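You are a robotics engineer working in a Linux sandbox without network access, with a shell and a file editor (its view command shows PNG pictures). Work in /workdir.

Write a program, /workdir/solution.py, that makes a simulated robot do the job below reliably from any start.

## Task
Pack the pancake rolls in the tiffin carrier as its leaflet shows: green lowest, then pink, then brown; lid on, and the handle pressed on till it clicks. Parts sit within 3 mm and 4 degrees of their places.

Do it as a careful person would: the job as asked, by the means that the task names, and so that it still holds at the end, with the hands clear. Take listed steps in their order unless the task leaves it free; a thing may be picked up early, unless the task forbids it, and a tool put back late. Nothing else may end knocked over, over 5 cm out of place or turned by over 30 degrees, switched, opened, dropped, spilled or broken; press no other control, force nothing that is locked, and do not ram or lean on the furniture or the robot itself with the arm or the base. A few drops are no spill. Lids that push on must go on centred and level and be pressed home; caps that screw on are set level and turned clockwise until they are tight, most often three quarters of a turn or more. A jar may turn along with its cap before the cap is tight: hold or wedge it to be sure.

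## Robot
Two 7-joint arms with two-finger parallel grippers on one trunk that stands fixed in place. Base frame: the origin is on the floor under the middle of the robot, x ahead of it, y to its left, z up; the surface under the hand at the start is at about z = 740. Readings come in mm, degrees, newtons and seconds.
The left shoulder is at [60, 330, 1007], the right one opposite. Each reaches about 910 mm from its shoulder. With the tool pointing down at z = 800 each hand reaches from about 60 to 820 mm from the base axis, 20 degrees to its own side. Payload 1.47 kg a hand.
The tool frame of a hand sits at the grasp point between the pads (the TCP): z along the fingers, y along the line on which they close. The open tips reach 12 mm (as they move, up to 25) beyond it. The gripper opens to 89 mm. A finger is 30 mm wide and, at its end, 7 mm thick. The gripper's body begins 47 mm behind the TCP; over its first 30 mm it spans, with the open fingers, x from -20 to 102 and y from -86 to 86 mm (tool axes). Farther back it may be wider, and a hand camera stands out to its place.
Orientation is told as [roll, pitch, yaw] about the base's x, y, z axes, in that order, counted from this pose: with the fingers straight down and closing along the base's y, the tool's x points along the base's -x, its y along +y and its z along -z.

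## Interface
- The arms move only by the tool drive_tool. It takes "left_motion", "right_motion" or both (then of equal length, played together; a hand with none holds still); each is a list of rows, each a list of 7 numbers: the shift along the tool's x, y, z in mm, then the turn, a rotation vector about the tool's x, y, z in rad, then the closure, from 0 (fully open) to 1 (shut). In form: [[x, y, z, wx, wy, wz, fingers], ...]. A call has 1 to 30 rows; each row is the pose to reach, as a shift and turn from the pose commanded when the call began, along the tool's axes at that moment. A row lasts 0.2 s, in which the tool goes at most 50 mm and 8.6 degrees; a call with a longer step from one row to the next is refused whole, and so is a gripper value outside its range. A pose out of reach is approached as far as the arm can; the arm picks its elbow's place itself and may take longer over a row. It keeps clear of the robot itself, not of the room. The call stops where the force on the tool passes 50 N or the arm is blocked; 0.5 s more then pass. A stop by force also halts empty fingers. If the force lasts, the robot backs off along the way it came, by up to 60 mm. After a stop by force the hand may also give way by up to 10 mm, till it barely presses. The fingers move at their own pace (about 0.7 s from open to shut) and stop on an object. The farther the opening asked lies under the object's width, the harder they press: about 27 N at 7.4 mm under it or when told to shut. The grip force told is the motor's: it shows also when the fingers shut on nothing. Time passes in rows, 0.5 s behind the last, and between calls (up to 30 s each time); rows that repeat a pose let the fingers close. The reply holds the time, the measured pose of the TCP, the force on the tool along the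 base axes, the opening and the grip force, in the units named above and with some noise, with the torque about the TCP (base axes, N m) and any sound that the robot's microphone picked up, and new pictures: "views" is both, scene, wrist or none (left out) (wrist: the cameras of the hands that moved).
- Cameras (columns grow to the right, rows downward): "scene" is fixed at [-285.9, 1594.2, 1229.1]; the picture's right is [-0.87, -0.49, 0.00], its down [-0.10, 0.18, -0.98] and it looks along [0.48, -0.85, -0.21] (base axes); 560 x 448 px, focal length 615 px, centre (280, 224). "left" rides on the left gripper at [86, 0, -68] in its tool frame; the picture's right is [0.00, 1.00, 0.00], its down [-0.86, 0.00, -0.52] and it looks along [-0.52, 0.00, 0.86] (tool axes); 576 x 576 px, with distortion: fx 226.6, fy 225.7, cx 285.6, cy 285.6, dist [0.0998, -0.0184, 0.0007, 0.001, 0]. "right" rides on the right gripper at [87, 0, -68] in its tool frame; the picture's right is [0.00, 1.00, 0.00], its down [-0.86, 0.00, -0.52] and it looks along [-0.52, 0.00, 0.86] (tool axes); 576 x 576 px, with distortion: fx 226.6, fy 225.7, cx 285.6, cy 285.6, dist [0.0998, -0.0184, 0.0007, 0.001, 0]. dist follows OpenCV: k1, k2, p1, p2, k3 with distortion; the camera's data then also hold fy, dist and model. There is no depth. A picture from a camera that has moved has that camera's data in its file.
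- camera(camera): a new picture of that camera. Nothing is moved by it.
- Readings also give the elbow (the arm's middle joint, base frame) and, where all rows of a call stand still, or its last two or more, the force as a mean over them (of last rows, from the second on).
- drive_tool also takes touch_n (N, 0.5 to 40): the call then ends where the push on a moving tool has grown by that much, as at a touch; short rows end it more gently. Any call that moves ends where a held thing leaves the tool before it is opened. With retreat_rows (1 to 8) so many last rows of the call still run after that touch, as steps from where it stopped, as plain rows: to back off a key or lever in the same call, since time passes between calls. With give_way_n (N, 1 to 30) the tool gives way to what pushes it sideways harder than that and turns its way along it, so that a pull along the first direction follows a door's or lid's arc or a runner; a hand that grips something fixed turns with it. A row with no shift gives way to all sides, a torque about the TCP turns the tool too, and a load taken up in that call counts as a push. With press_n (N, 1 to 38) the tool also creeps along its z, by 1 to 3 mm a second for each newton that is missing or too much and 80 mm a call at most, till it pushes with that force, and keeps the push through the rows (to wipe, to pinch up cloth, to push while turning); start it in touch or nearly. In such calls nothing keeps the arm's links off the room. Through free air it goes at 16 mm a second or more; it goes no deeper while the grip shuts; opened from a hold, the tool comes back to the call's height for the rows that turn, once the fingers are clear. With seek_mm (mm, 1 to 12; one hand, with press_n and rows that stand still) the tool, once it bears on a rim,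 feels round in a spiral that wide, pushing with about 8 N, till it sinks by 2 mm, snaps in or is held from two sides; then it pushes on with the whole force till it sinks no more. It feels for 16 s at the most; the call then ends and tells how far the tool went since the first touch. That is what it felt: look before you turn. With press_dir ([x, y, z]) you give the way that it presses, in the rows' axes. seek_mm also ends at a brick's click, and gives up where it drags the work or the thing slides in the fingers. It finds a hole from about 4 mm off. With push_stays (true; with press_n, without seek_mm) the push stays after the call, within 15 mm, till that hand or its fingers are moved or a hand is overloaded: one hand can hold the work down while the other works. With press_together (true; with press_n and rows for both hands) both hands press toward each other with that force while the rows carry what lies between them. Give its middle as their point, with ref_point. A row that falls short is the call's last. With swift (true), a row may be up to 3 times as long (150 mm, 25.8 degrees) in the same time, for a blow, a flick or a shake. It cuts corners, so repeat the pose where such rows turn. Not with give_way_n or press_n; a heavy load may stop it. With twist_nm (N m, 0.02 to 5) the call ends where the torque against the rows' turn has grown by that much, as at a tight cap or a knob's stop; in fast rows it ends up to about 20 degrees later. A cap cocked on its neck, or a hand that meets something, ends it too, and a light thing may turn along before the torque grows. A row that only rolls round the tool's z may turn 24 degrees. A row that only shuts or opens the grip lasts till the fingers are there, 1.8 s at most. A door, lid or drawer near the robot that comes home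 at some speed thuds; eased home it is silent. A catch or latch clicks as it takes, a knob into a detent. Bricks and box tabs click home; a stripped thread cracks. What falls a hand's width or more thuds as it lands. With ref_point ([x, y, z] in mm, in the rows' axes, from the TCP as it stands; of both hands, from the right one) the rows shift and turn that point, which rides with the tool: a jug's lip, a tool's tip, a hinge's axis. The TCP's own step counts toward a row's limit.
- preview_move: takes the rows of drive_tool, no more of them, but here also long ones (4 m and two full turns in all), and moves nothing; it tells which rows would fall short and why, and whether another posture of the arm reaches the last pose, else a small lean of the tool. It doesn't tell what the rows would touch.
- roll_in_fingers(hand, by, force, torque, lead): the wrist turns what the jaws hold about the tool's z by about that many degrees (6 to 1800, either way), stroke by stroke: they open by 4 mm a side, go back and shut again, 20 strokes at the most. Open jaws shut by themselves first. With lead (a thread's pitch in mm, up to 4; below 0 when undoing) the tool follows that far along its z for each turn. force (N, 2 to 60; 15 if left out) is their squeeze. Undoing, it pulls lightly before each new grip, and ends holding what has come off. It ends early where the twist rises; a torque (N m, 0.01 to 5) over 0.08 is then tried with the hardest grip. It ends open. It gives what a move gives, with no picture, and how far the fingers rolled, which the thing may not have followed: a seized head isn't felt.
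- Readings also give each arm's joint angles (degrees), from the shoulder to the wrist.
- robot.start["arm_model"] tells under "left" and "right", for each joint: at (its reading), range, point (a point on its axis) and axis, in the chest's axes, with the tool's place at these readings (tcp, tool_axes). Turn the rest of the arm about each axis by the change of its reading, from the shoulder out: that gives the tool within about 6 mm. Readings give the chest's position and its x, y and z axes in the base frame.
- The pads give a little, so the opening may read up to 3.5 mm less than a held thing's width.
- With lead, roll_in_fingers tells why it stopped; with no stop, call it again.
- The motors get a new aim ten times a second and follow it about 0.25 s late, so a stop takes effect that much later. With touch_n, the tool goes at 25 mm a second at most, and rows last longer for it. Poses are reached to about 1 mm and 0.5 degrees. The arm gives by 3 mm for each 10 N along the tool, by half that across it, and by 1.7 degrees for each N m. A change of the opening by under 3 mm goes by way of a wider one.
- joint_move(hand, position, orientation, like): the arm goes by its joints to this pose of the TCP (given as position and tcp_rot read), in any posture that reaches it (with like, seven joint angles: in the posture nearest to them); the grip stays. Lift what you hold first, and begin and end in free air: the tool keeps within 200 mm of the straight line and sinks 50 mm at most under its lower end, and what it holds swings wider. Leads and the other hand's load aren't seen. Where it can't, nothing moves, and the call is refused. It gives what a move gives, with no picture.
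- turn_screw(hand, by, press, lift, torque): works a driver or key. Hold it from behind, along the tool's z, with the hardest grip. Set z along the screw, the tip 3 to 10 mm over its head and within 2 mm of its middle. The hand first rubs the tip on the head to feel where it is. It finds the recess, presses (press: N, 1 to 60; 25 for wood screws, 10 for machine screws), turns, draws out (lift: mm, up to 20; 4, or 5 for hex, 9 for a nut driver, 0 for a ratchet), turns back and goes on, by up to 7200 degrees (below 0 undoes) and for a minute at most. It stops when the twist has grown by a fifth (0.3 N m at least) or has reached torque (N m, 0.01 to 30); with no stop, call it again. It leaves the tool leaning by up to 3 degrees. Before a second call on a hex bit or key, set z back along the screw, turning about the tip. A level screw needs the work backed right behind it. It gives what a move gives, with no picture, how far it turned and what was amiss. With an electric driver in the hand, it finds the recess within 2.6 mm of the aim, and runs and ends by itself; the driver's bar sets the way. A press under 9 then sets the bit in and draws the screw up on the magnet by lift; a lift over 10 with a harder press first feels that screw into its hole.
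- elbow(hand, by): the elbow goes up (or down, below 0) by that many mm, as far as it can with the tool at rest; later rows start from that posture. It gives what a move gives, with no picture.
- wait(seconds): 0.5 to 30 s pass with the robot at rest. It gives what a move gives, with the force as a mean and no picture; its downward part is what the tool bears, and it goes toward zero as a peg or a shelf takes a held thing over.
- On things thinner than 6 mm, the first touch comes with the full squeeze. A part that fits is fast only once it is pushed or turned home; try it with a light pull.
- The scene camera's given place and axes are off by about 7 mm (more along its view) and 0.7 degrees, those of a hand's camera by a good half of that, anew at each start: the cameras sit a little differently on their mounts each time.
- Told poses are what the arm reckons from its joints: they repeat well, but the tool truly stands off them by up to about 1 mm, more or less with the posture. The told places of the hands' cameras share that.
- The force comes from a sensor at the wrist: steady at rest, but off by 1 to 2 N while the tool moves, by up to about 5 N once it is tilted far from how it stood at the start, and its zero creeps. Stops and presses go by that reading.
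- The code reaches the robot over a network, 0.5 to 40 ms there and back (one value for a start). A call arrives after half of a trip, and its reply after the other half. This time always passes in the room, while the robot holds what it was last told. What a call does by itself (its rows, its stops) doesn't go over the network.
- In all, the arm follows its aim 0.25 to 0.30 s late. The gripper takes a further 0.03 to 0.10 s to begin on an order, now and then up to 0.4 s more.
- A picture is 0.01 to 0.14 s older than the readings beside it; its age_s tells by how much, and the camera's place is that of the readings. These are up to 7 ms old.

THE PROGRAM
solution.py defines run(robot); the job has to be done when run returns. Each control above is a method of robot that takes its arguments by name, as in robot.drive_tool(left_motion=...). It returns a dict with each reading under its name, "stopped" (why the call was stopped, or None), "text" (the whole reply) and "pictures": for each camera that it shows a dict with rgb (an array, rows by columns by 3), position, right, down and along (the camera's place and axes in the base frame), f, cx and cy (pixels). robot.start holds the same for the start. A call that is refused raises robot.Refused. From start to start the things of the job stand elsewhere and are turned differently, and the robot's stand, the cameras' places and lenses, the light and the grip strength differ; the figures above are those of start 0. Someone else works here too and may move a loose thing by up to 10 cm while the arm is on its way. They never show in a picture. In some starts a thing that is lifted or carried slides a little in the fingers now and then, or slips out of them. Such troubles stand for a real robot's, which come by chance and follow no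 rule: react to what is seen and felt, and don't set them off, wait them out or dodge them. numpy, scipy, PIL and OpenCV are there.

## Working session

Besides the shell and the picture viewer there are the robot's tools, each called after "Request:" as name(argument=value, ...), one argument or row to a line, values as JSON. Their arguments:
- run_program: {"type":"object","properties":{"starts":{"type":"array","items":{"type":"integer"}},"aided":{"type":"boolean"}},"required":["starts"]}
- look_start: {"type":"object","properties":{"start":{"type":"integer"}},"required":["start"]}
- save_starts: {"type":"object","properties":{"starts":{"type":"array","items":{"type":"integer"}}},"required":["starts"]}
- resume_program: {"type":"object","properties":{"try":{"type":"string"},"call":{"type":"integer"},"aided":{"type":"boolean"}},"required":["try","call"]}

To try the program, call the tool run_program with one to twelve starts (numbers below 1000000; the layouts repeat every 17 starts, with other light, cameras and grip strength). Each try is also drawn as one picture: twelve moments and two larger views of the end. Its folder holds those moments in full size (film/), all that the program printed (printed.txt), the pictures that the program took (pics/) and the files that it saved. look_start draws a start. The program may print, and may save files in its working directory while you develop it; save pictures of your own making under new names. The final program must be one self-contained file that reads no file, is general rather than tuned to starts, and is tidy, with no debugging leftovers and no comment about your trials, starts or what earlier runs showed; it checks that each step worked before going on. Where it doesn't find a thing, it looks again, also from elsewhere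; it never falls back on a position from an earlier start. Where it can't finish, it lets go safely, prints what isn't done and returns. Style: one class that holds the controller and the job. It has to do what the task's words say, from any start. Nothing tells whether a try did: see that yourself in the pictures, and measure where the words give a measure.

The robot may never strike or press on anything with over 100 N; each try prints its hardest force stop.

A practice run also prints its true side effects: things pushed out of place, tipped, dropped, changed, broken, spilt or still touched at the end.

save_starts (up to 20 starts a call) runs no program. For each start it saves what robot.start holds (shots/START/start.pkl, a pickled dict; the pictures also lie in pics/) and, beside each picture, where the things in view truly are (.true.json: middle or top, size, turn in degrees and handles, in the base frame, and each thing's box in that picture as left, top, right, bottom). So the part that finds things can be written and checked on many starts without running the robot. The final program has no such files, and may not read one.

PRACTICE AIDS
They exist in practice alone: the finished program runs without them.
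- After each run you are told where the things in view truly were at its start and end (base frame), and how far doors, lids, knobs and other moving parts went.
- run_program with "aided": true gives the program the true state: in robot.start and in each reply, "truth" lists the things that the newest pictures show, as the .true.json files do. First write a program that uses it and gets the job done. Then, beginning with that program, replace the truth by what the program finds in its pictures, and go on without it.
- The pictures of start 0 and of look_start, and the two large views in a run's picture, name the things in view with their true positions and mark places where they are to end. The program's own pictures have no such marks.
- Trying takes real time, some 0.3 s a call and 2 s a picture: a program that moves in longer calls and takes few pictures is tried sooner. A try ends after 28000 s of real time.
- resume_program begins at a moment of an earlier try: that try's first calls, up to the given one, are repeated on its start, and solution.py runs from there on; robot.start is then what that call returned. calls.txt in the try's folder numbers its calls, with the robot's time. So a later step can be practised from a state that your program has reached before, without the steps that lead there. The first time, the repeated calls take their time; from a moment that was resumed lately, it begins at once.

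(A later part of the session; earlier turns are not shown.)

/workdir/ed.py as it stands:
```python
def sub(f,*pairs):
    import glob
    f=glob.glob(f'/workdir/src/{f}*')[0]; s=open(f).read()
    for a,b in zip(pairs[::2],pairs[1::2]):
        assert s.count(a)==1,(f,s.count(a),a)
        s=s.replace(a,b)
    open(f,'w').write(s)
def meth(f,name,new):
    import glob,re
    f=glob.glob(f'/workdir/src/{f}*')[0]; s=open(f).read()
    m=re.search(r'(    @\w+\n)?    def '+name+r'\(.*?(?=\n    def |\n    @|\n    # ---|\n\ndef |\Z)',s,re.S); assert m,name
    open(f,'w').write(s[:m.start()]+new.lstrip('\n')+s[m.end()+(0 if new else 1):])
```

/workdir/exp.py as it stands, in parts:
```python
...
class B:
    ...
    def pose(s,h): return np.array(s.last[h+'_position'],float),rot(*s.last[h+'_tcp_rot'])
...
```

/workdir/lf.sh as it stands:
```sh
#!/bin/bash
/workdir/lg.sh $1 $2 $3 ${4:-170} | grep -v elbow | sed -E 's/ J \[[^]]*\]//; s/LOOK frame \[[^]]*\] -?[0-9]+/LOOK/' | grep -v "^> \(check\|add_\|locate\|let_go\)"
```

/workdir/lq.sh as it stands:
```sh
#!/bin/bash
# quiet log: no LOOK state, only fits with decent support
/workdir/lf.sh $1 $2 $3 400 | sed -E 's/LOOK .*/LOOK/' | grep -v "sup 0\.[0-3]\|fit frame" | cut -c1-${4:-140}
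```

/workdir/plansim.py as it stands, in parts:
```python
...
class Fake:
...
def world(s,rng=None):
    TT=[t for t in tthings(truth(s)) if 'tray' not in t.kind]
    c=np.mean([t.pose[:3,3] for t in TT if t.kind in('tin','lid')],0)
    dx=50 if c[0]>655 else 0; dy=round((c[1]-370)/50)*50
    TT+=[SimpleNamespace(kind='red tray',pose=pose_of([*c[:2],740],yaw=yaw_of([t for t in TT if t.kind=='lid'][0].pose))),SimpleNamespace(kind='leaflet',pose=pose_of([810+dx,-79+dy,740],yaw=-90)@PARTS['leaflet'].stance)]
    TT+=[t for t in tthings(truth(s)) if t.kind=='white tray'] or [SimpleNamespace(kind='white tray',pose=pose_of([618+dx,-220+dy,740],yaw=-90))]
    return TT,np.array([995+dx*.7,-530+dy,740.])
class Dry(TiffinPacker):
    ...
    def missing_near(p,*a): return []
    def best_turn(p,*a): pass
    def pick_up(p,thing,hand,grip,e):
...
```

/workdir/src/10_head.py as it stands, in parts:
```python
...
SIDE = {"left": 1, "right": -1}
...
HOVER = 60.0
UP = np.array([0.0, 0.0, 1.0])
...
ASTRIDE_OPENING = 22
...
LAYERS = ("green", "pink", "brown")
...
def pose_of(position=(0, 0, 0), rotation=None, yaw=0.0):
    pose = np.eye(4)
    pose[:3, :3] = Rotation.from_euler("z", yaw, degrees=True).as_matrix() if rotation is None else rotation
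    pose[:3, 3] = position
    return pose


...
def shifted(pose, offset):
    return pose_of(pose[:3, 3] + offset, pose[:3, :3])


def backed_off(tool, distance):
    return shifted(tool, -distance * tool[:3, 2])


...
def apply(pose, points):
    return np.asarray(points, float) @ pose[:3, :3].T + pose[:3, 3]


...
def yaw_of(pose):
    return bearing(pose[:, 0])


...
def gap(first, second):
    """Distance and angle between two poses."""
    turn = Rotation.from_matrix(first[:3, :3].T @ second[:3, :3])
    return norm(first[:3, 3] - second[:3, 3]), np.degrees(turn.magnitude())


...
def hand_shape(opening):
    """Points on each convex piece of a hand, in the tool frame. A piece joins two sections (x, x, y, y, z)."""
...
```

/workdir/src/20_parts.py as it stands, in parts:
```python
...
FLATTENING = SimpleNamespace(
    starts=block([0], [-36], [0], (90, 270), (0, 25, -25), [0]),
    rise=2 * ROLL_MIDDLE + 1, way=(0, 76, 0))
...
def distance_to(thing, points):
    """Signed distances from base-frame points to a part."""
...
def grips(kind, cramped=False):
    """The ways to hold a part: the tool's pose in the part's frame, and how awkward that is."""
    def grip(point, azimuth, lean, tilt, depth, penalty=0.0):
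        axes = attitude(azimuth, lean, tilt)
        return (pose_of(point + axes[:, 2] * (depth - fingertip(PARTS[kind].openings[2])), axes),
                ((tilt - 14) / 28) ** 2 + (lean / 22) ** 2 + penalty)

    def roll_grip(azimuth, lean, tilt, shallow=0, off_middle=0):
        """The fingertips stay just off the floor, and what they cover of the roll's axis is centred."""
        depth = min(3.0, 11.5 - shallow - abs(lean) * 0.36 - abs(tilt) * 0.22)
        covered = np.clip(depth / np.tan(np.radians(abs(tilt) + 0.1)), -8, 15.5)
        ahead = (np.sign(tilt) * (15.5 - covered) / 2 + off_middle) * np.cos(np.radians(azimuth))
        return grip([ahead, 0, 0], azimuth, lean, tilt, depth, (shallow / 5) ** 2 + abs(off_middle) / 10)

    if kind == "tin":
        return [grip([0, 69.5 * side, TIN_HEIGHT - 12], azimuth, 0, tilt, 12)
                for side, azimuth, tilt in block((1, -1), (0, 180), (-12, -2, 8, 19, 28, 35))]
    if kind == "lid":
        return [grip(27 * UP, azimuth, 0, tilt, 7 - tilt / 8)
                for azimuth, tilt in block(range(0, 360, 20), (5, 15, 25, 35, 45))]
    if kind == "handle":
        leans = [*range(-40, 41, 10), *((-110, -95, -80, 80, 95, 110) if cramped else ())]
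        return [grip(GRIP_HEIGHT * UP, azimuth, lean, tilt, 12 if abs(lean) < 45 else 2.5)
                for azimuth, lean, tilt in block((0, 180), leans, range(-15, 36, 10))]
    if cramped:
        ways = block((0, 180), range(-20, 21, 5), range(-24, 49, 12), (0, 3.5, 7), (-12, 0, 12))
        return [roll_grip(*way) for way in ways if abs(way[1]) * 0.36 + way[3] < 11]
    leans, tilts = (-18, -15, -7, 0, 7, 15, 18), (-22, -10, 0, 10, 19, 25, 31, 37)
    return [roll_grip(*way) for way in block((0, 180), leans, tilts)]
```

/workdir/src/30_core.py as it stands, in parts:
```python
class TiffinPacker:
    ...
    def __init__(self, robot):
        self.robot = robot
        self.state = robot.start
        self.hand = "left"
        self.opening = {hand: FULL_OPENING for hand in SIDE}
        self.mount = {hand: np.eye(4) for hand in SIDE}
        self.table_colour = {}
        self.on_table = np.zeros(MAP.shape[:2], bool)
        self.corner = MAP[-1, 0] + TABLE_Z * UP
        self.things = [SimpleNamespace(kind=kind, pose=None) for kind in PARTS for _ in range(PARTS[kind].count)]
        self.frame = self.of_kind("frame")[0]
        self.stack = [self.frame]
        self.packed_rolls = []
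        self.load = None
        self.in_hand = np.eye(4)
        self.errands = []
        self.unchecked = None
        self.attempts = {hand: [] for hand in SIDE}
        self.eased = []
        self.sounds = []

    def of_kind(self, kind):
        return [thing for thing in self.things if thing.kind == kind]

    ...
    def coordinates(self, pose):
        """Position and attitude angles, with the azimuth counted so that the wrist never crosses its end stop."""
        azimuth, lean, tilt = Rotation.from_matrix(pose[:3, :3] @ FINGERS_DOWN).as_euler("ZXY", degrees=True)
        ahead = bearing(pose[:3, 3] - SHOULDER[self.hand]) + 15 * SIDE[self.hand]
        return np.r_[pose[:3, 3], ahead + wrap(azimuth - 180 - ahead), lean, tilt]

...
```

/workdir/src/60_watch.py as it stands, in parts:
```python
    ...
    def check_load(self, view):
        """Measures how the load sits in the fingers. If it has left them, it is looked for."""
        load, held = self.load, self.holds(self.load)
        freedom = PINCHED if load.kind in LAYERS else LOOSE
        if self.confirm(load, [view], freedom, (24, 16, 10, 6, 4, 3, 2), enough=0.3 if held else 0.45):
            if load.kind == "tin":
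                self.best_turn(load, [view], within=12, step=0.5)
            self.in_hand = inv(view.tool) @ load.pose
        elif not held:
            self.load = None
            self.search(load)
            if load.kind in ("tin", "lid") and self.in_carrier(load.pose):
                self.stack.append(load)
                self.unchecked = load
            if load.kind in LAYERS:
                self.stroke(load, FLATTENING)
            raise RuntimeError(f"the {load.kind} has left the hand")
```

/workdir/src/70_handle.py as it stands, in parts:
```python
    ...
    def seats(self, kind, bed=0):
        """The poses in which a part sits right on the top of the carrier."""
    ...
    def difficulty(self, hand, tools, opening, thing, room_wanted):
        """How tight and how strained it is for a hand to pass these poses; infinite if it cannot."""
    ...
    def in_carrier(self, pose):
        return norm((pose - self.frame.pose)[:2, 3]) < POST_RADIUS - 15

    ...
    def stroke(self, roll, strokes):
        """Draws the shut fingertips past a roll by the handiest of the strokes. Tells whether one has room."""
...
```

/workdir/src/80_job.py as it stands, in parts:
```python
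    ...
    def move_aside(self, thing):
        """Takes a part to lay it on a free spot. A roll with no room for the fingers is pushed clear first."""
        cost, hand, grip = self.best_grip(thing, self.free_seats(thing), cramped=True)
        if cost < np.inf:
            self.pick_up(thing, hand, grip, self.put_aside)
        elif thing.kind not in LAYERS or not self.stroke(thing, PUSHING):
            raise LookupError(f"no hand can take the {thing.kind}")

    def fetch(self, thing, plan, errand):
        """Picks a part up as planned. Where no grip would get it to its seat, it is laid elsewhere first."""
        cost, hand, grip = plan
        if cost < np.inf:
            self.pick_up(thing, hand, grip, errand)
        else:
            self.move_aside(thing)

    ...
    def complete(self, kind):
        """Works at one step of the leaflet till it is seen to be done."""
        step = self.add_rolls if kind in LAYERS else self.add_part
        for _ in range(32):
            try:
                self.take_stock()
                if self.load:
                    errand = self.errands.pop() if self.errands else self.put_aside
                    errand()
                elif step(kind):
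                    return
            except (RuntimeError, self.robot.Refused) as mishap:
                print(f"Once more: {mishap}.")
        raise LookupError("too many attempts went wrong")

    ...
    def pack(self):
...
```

```bash
cd /workdir; grep "^@\|^!!" runs/044_start24/log.txt;  ./lq.sh 044_start24 232 400 110 | grep -v "^ fit" | head -90
```

```text
@ aside ([440.0, 140.0, 754.0], 136.0, 39)
@ stroke (0, 76, 0) True ([423.0, 123.0, 752.0], 134.0, 0)
@ stroke (0, 76, 0) True ([418.0, 119.0, 752.0], 131.0, 0)
@ stroke (0, 76, 0) True ([401.0, 106.0, 752.0], 122.0, 0)
 #233 t449 r 7 [711.2 -151.8 967.9] [5.6 17.4 -175.2] F [0.3 0.3 0.1] w 36.3 0.0 
 #235 t454 r 15 [786.6 -228.8 964.4] [15.3 11.7 -83.4] F [0 -0.1 0.7] w 36.3 0.0 
 #237 t461 r 7 {3} [785.7 -228.8 833.5] [15.3 11.7 -83.5] F [-0.1 0 0.4] w 36.3 0.1 
 #238 LOOK
 #239 t465 r 14 {3} [800.4 -216.2 776.4] [15.3 11.7 -83.5] F [-0.2 -0.3 0.3] w 36.3 0.1 
 #240 t468 r 10 [800.3 -216.1 776.6] [15.3 11.7 -83.5] F [-0.4 0 0.5] w 25.1 1.7 
 #241 t469 r 6 [801.5 -215.8 827.1] [15.3 11.7 -83.5] F [-0.1 -0.3 -0.2] w 25.1 1.4 
> put_aside 
 #242 LOOK
 #243 t472 r 10 [656.1 -75.8 963.5] [15 11.4 -66.4] F [-0.1 0 -0.2] w 25.1 1.5 
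 #245 t476 r 10 [438.8 133.7 964] [15.5 11.4 -41.5] F [-0.4 -0.1 -0.5] w 25.1 1.8 
 #247 t483 r 7 {3} [437.7 133 822.1] [15.3 11.4 -41.2] F [-0.3 0 -0.2] w 25.1 1.7 
 #248 t486 r 10 {4} [439.4 133 780.2] [15.5 11.9 -41.2] F [-0.1 0.2 0.1] w 25.1 2.2 
 #249 t488 r 7 {2} [438.8 134 772.5] [14.8 11.6 -41.3] F [-0.4 0 0.2] w 25.1 1.9 ['TOUCH7']
 #250 t490 r 5 [438.9 134 772.6] [14.8 11.6 -41.3] F [-0.5 0.1 0.1] w 29.0 0.0 
 #251 t491 r 6 [437.4 121.5 810.2] [14.8 11.6 -41.3] F [-0.6 0 0] w 29.0 0.0 
> search pink 
 #252 t494 r 9 [505.5 106.1 998.1] [14.8 11.6 -41.3] F [0 0.2 0.1] w 29.0 0.1 
 #253 LOOK
 #254 t496 r 4 [413.8 77.1 971.8] [14.8 11.6 -41.3] F [-0.1 0.1 0.1] w 29.0 0.1 
 #255 LOOK
@ aside ([440.0, 140.0, 754.0], 136.0, 39)
> stroke pink 
 #257 t499 r 6 [392.6 -48.5 992.9] [10.6 8.5 -81.5] F [-0.5 -0.8 0.1] w 29.0 0.0 
 #259 t504 r 16 [339.2 -359.6 1047.9] [0.2 -0.2 179.8] F [-0.3 0.2 0.1] w 29.0 0.2 
 #261 t507 l 9 [464.9 165.3 956.2] [0.1 0 -135.4] F [-0.1 0.1 0.2] w 0.0 20.0 
 #262 t513 l 7 {3} [465.2 166.9 824.9] [0.1 0 -135.4] F [-0.2 0 -0.2] w 0.0 20.4 
 #263 LOOK
 #264 t516 l 13 {3} [464.7 165.8 767] [-0.3 0.2 -135.3] F [-0.1 0 -0.1] w 0.0 20.0 
 #265 t518 l 3 [464.7 165.7 767.2] [-0.3 0.2 -135.3] F [-0.2 -0.2 -0.2] w 0.0 20.2 
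 #266 t519 l 3 [464.7 165.6 766.3] [-0.3 0.2 -135.3] F [-0.3 -0.2 -0.2] w 0.0 20.3 
 #267 t520 l 3 [464.7 165.6 766.3] [-0.3 0.2 -135.3] F [-0.4 -0.2 -0.3] w 0.0 20.1 
 #268 t521 l 3 [464.5 165.8 765.4] [-0.3 0.2 -135.3] F [-0.1 -0.1 0] w 0.0 20.6 
 #269 t522 l 3 [464.6 165.6 764.5] [-0.3 0.1 -135.3] F [-0.5 -0.1 0.6] w 0.0 20.5 
 #270 t523 l 3 [465.1 165.8 764.4] [-0.3 0 -135.4] F [-1.9 -0.6 3] w 0.0 19.9 
 #271 t525 l 4 [464.4 166.2 788.7] [-0.3 0.2 -135.3] F [-0.3 -0.1 -0.3] w 0.0 20.4 
 #272 t531 l 27 {5} [411 112.1 788.8] [-0.3 0.1 -135.3] F [-0.1 0.1 -0.1] w 0.0 20.2 
 #273 t532 l 4 [410.5 113.1 818.5] [-0.3 0.1 -135.3] F [-0.3 0 -0.2] w 0.0 20.5 
> search pink 
 #274 t534 l 5 [406.3 108.2 966.9] [0.1 6.9 -135.2] F [-0.2 0 -0.3] w 0.0 20.6 
 #276 t536 l 3 [399.1 100.3 986.9] [0 20 -135.3] F [0 0 -0.1] w 0.0 20.1 
 #277 LOOK
 #279 t539 l 5 [319.6 21.1 967.4] [0 20 -135.3] F [-0.3 0.3 0] w 0.0 20.5 
 #280 LOOK
@ stroke (0, 76, 0) True ([423.0, 123.0, 752.0], 134.0, 0)
> stroke pink 
 #281 t541 l 5 [427.2 126.9 958.1] [-0.1 3.5 -136.6] F [0 -0.1 -0.1] w 0.0 20.4 
 #283 t543 l 2 [447.9 148.1 956.9] [0.2 -0.1 -136.4] F [-0.6 -0.1 -0.1] w 0.0 20.5 
 #284 t549 l 7 {3} [448.3 147.2 824.3] [-0.4 0 -136.4] F [-0.1 0 -0.2] w 0.0 20.3 
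 #285 LOOK
 #286 t552 l 13 {3} [448.1 147.4 767.5] [0 -0.1 -136.4] F [-0.2 0 0] w 0.0 20.6 
 #287 t554 l 3 [448 147.3 767.6] [0 -0.1 -136.4] F [0 0 -0.1] w 0.0 20.5 
 #288 t555 l 3 [448 147.3 767.6] [0 -0.1 -136.4] F [0 0 -0.3] w 0.0 20.1 
 #289 t556 l 3 [448.8 147.7 765.6] [0 -0.1 -136.4] F [-0.3 -0.1 -0.1] w 0.0 20.4 
 #290 t557 l 3 [447.9 147 765.8] [0 -0.1 -136.4] F [-0.1 0.2 -0.1] w 0.0 20.1 
 #291 t558 l 3 [447.9 147.1 764.7] [0 -0.1 -136.4] F [-0.1 0.1 -0.1] w 0.0 20.6 
 #292 t560 l 3 [448.7 147.5 764.7] [0 -0.1 -136.4] F [-0.2 0.1 0] w 0.0 20.7 
 #293 t561 l 3 [447.7 148.1 764.3] [0.1 0 -136.4] F [0.8 -0.1 1.8] w 0.0 20.0 
 #294 t562 l 4 [447.6 147.7 788.6] [0.1 -0.1 -136.4] F [-0.1 -0.1 -0.1] w 0.0 20.2 
 #295 t568 l 27 {5} [392 96.2 788.8] [0 -0.1 -136.4] F [-0.1 0.1 -0.1] w 0.0 20.4 
 #296 t569 l 4 [392.4 96.1 818.4] [0.1 -0.1 -136.4] F [0 0.2 -0.2] w 0.0 20.5 
> search pink 
 #298 t572 l 6 [383 87.7 976.5] [0.4 13.6 -136.4] F [0 0.1 -0.5] w 0.0 20.6 
 #300 t574 l 2 [379.7 82.6 986.2] [-0.3 20 -136.3] F [-0.1 0.2 0.1] w 0.0 20.5 
 #301 LOOK
 #302 t577 l 5 [285.8 19.8 967.5] [-0.3 20 -136.3] F [0.2 0.2 -0.3] w 0.0 20.3 
 #303 LOOK
@ stroke (0, 76, 0) True ([418.0, 119.0, 752.0], 131.0, 0)
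> stroke pink 
 #305 t579 l 2 [340.6 57.1 964.4] [-8.8 13 -139.6] F [-0.4 -0.5 0.3] w 0.0 20.0 
 #306 t580 l 1 [369.3 79.2 962.5] [-12.7 10 -139.9] F [-0.1 0.4 -0.3] w 0.0 20.0 
 #308 t582 l 4 [450.8 135.6 956.6] [-25.2 0.1 -139.5] F [-0.2 0.1 -0.1] w 0.0 20.3 
 #309 t588 l 7 {3} [451.5 134.8 824.8] [-24.8 0 -139.5] F [-0.3 -0.1 -0.1] w 0.0 20.8 
 #310 LOOK
 #311 t592 l 13 {3} [451.4 134.5 768.1] [-24.8 0 -139.5] F [0 0.1 -0.2] w 0.0 20.0 
 #312 t593 l 3 [451.5 134.4 768.2] [-24.8 0 -139.5] F [0 0.2 -0.1] w 0.0 20.2 
 #313 t594 l 3 [451.4 134.4 767.4] [-24.8 0 -139.5] F [-0.2 0.2 -0.1] w 0.0 20.0 
 #314 t595 l 3 [451.4 134.4 767.4] [-24.8 0 -139.5] F [-0.2 0.2 -0.3] w 0.0 20.2 
 #315 t596 l 3 [451.6 134.3 766.4] [-24.8 0 -139.5] F [-0.1 0.1 0] w 0.0 20.5 
 #316 t597 l 3 [451.1 135.2 765.2] [-24.8 0 -139.5] F [-0.3 0 0] w 0.0 20.0 
 #317 t598 l 3 [451.6 134.1 765.4] [-24.8 0 -139.5] F [-0.1 0 -0.1] w 0.0 20.6 
 #318 t600 l 3 [451.6 134.3 764.3] [-24.8 0 -139.5] F [-0.1 0.1 0.1] w 0.0 20.0 
 #319 t601 l 3 [451 135.1 764.3] [-24.8 0 -139.5] F [-0.3 0 -0.2] w 0.0 20.1 
 #320 t602 l 3 [451.7 134.5 763.8] [-24.8 0 -139.5] F [-1 1 2.3] w 0.0 20.6 
 #321 t603 l 4 [451.6 134.2 787.7] [-24.8 0 -139.5] F [-0.2 0.4 -0.2] w 0.0 20.1 
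 #322 t609 l 27 {5} [393.4 85 788.2] [-24.8 0 -139.5] F [-0.3 0.2 0.4] w 0.0 20.8 
 #323 t611 l 4 [393.6 85.1 818.1] [-24.7 0 -139.5] F [-0.2 0.3 -0.2] w 0.0 20.3 
> search pink 
 #324 t612 l 5 [390.5 84.1 963.6] [-20.1 3.6 -141.1] F [0 0.1 -0.3] w 0.0 20.5 
 #326 t615 l 5 [373.5 81.2 985.6] [-0.1 19.8 -139.7] F [-0.2 0.1 0.2] w 0.0 20.2 
```

```bash
cd /workdir && python - <<'EOF'
from ed import *
sub('60','''                self.stroke(load, FLATTENING)
''','''                self.tumbled = [load] * 2
''')
sub('30','''        self.eased = []
''','''        self.eased = []
        self.tumbled = []
''')
sub('80','''    def fetch(self, thing, plan, errand):''','''    def lay_flat(self):
        """Strokes a fallen roll, which may lie on its side. With no room for that and a try left, it is moved."""
        roll = self.tumbled.pop()
        if self.stroke(roll, FLATTENING):
            self.tumbled.clear()
        elif self.tumbled:
            with suppress(LookupError):
                self.move_aside(roll)

    def fetch(self, thing, plan, errand):''','''                elif step(kind):
''','''                elif self.tumbled:
                    self.lay_flat()
                elif step(kind):
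''')
EOF
export OMP_NUM_THREADS=1 OPENBLAS_NUM_THREADS=1
cat > plansim2.py <<'EOF'
from plansim import *
class Dry2(Dry):
    def let_go(p,seat):
        l=p.load; super().let_go(seat)
        if l.kind in LAYERS and p.in_carrier(seat): l.pose=seat@pose_of([1,2.6,0])
    def ease_roll(p,roll,bed):
        try: super().ease_roll(roll,bed); p.log.append('e')
        except RuntimeError as e: p.log.append('EASE FAIL %s'%e)
        roll.pose=min(p.seats(roll.kind,bed),key=lambda s:gap(s,roll.pose)[1])
for s in map(int,sys.argv[1:]):
    t0=time.time(); p=Dry2(Fake()); p.things,p.corner=world(s); p.frame=p.of_kind('frame')[0]; p.stack=[p.frame]; p.pics=0; p.cost=-1; p.log=[]
    p.pack(); print(s,[l for l in p.log if l[0] in 'Et'],p.log.count('e'),'t %.0f'%(time.time()-t0),flush=True)
EOF
(timeout 560 python plansim2.py 0 1 2 3 4 5 6 7 8 > /tmp/a.txt 2>&1 & timeout 560 python plansim2.py 9 10 11 12 13 14 15 16 > /tmp/b.txt 2>&1; wait; cat /tmp/a.txt /tmp/b.txt)
```

```text
Traceback (most recent call last):
  File "/workdir/plansim2.py", line 12, in <module>
    p.pack(); print(s,[l for l in p.log if l[0] in 'Et'],p.log.count('e'),'t %.0f'%(time.time()-t0),flush=True)
    ~~~~~~^^
  File "<string>", line 1532, in pack
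  File "<string>", line 1506, in complete
  File "<string>", line 1354, in thread_tin
  File "<string>", line 1247, in bring_over
  File "<string>", line 1076, in check_load
TypeError: Dry.best_turn() got an unexpected keyword argument 'within'
Traceback (most recent call last):
  File "/workdir/plansim2.py", line 12, in <module>
    p.pack(); print(s,[l for l in p.log if l[0] in 'Et'],p.log.count('e'),'t %.0f'%(time.time()-t0),flush=True)
    ~~~~~~^^
  File "<string>", line 1532, in pack
  File "<string>", line 1506, in complete
  File "<string>", line 1354, in thread_tin
  File "<string>", line 1247, in bring_over
  File "<string>", line 1076, in check_load
TypeError: Dry.best_turn() got an unexpected keyword argument 'within'
```

```bash
cd /workdir && sed -i 's/def best_turn(p,\*a): pass/def best_turn(p,*a,**k): pass/' plansim.py; export OMP_NUM_THREADS=1 OPENBLAS_NUM_THREADS=1
(timeout 570 python plansim2.py 0 1 2 3 4 5 6 7 8 > /tmp/a.txt 2>&1 & timeout 570 python plansim2.py 9 10 11 12 13 14 15 16 > /tmp/b.txt 2>&1; wait; cat /tmp/a.txt /tmp/b.txt)
```

```text
The carrier is packed.
0 ['ti/l [45, 0, 19] 0.0', 'ti/l [45, 0, 8] 0.0', 'ti/l [45, 0, 19] 0.0'] 9 t 32
The carrier is packed.
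1 ['ti/l [45, 0, 8] 0.0', 'ti/l [45, 0, 8] 0.0', 'ti/l [45, 0, 19] 0.0'] 9 t 36
The carrier is packed.
2 ['ti/l [45, 0, 8] 0.1', 'ti/l [45, 0, 8] 0.0', 'ti/l [45, 0, 19] 0.0'] 9 t 36
The carrier is packed.
3 ['ti/l [45, 0, 19] 0.0', 'ti/l [45, 0, 8] 0.0', 'ti/l [45, 0, 19] 0.0'] 9 t 38
The carrier is packed.
4 ['ti/l [45, 0, 8] 0.0', 'ti/l [45, 0, 19] 0.0', 'ti/l [45, 0, 8] 0.0'] 9 t 36
The carrier is packed.
5 ['ti/l [45, 0, 8] 0.0', 'ti/l [45, 0, 19] 0.0', 'ti/l [45, 0, 8] 0.1'] 9 t 32
The carrier is packed.
6 ['ti/l [46, 0, 8] 0.0', 'ti/l [46, 0, 8] 0.0', 'ti/l [46, 0, 8] 0.0'] 9 t 39
The carrier is packed.
7 ['ti/l [45, 0, 19] 0.0', 'ti/l [45, 0, 19] 0.0', 'ti/l [45, 0, 8] 0.1'] 9 t 32
The carrier is packed.
8 ['ti/l [45, 0, 8] 0.0', 'ti/l [45, 0, 8] 0.0', 'ti/l [45, 0, 19] 0.0'] 9 t 32
The carrier is packed.
9 ['ti/l [45, 0, 19] 0.0', 'ti/l [45, 0, 19] 0.1', 'ti/l [45, 0, 19] 0.0'] 9 t 31
The carrier is packed.
10 ['ti/l [45, 0, 19] 0.0', 'ti/l [45, 0, 19] 0.0', 'ti/l [45, 0, -2] 0.6'] 9 t 29
The carrier is packed.
11 ['ti/l [45, 0, 8] 0.1', 'ti/l [45, 0, 8] 0.0', 'ti/l [45, 0, 19] 0.0'] 9 t 38
The carrier is packed.
12 ['ti/l [45, 0, 8] 0.1', 'ti/l [45, 0, 8] 0.0', 'ti/l [45, 0, 19] 0.0'] 9 t 34
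The carrier is packed.
13 ['ti/l [45, 0, 19] 0.0', 'ti/l [45, 0, 8] 0.0', 'ti/l [45, 0, 19] 0.0'] 9 t 32
The carrier is packed.
14 ['ti/l [45, 0, 19] 0.0', 'ti/l [45, 0, 8] 0.0', 'ti/l [45, 0, 19] 0.0'] 9 t 33
The carrier is packed.
15 ['ti/l [45, 0, 19] 0.0', 'ti/l [45, 0, 19] 0.0', 'ti/l [45, 0, 8] 0.1'] 9 t 40
The carrier is packed.
16 ['ti/l [51, 0, 19] 0.1', 'EASE FAIL no hand gets at the green', 'ti/l [51, 0, 19] 0.2', 'ti/l [51, 0, 19] 0.0', 'EASE FAIL no hand gets at the brown'] 7 t 33
```

```bash
cd /workdir && export OMP_NUM_THREADS=1 OPENBLAS_NUM_THREADS=1; sed -i 's/(-12, -2, 8, 19, 28, 35)/(-12, -4, 4, 19, 28, 35)/' src/20_parts.py
cat > /tmp/p3.py <<'EOF'
import sys; sys.path.insert(0,'/workdir')
from plansim import *
class Dry2(Dry):
    def let_go(p,seat):
        l=p.load; super().let_go(seat)
        if l.kind in LAYERS and p.in_carrier(seat): l.pose=seat@pose_of([1,2.6,0])
    def ease_roll(p,roll,bed):
        seat=min(p.seats(roll.kind,bed),key=lambda s:gap(s,roll.pose)[1]); out=[]
        for dy in (2.6,-2.6):
          roll.pose=seat@pose_of([1,dy,0])
          def just_over(grip):
            fingers = np.vstack(hand_shape(ASTRIDE_OPENING).fingers)
            tools = (backed_off(roll.pose @ grip, distance) for distance in np.arange(0, HOVER, 0.5))
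            return next(shifted(tool, UP) for tool in tools if distance_to(roll, apply(tool, fingers)).min() > 0)
          W=list(itertools.product(SIDE, [just_over(grip) for grip, _ in grips(roll.kind)]))
          for o in (22,27,29.2):
            c=[(2*norm(t[:2,2])+p.difficulty(h,[shifted(t,-4*UP),backed_off(t,20),backed_off(t,HOVER)],o,roll,2.),*p.coordinates(t)[4:]) for h,t in W]
            out.append('%.1f(%.0f,%.0f)'%min(c))
        print(roll.kind,bed,*out); roll.pose=seat
for s in map(int,sys.argv[1:]):
    p=Dry2(Fake()); p.things,p.corner=world(s); p.frame=p.of_kind('frame')[0]; p.stack=[p.frame]; p.pics=0; p.cost=-1; p.log=[]
    print(s,p.frame.pose[:2,3],yaw_of(p.frame.pose)); p.pack(); print(p.log)
EOF
(python /tmp/p3.py 16 > /tmp/a.txt 2>&1 & python /tmp/p3.py 9 > /tmp/b.txt 2>&1; wait; cat /tmp/a.txt /tmp/b.txt)
```

```text
16 [744.  51.] 178.0
green -1 1.4(-15,19) 1.4(-15,19) 1.4(-15,19) 1.4(-18,19) 1.9(18,-22) 2.2(-18,19)
green 1 4.8(-7,-22) inf(-18,-22) inf(-18,-22) 2.0(7,31) 2.9(7,25) 3.2(7,25)
green 0 0.8(-7,10) 1.0(-7,19) 1.0(-7,19) 1.1(-7,19) 1.4(-7,19) 1.5(-7,19)
pink -1 1.4(-15,19) 1.4(-15,19) 1.4(-15,19) 1.4(-18,19) 1.9(18,-22) 2.2(-18,19)
pink 1 2.0(7,31) 2.8(7,31) 3.5(7,31) 4.4(-7,-22) inf(-18,-22) inf(-18,-22)
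pink 0 0.9(-7,10) 1.0(-7,19) 1.1(-7,19) 1.1(-7,19) 1.4(-7,19) 1.5(-7,19)
brown -1 1.5(-18,10) 1.9(-18,10) 2.1(18,-22) 1.5(-15,19) 1.5(-15,19) 1.5(-15,19)
brown 1 inf(-18,-22) inf(-18,-22) inf(-18,-22) 2.2(0,19) 3.4(7,31) 4.3(7,31)
brown 0 1.2(-7,19) 1.5(-7,19) 1.6(-7,19) 1.1(-7,19) 1.1(-7,19) 1.2(-7,19)
The carrier is packed.
['ti/l [51, 0, 19] 0.1', 'gr/l [-76, -15, 25] 1.8', 'gr/l [6, 7, 37] 3.7', 'gr/l [-23, -7, 19] 0.9', 'ti/l [51, 0, 19] 0.2', 'pi/r [-2, 18, 25] 2.6', 'pi/r [21, -7, 37] 3.6', 'pi/r [-89, 15, 31] 1.8', 'ti/l [51, 0, 19] 0.0', 'br/r [32, 18, 31] 2.6', 'br/l [-78, 7, 31] 4.1', 'br/r [-59, 7, 31] 2.0', 'li/l [-44, 0, 25] 0.2', 'ha/r [-90, -20, 25] 1.2']
9 [680.  54.] -19.0
green -1 1.3(18,19) 1.8(-18,-22) 2.0(18,-22) 1.2(15,19) 1.2(15,19) 1.2(15,19)
green 1 1.4(-15,19) 1.9(-18,25) 2.1(-18,25) 1.4(-15,25) 1.4(-15,25) 1.3(-15,25)
green 0 0.2(0,0) 0.3(0,0) 0.4(0,0) 0.3(0,0) 0.4(0,0) 0.5(0,0)
pink -1 1.2(15,19) 1.2(15,19) 1.2(15,19) 1.2(15,19) 1.8(-18,-22) 2.0(-18,-22)
pink 1 1.4(-15,25) 1.9(-18,25) 2.1(-18,25) 1.4(-15,25) 1.4(-15,25) 1.3(-15,25)
pink 0 0.3(-7,0) 0.5(-7,0) 0.6(-7,-10) 0.3(0,0) 0.5(0,0) 0.5(0,0)
brown -1 0.9(-15,-0) 0.9(-15,-0) 0.9(-15,-0) 1.0(-15,-0) 1.4(-18,0) 1.8(-18,0)
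brown 1 1.0(-7,19) 1.4(-15,25) 1.4(-15,25) 1.5(-18,31) 2.0(-18,25) 2.4(-18,25)
brown 0 0.3(-7,0) 0.4(-7,0) 0.4(-7,0) 0.6(-7,0) 0.8(0,0) 0.8(0,0)
The carrier is packed.
['ti/l [45, 0, 19] 0.0', 'gr/r [-26, 15, 25] 1.4', 'gr/r [89, -15, 25] 1.6', 'gr/r [-97, 0, 19] 0.3', 'ti/l [45, 0, 19] 0.1', 'pi/r [-120, 15, 25] 1.6', 'pi/r [-2, -15, 25] 1.8', 'pi/r [-136, 0, 19] 0.5', 'ti/l [45, 0, 19] 0.0', 'br/r [-17, 15, 19] 1.3', 'br/r [24, -15, 25] 1.6', 'br/r [-69, 0, 19] 0.5', 'li/l [90, 0, 15] 0.0', 'ha/r [-93, -10, 15] 0.6']
```

```bash
cd /workdir && cat src/*.py dev.py > solution.py && python -c "import ast;ast.parse(open('solution.py').read())"
```

```text
(no output)
```

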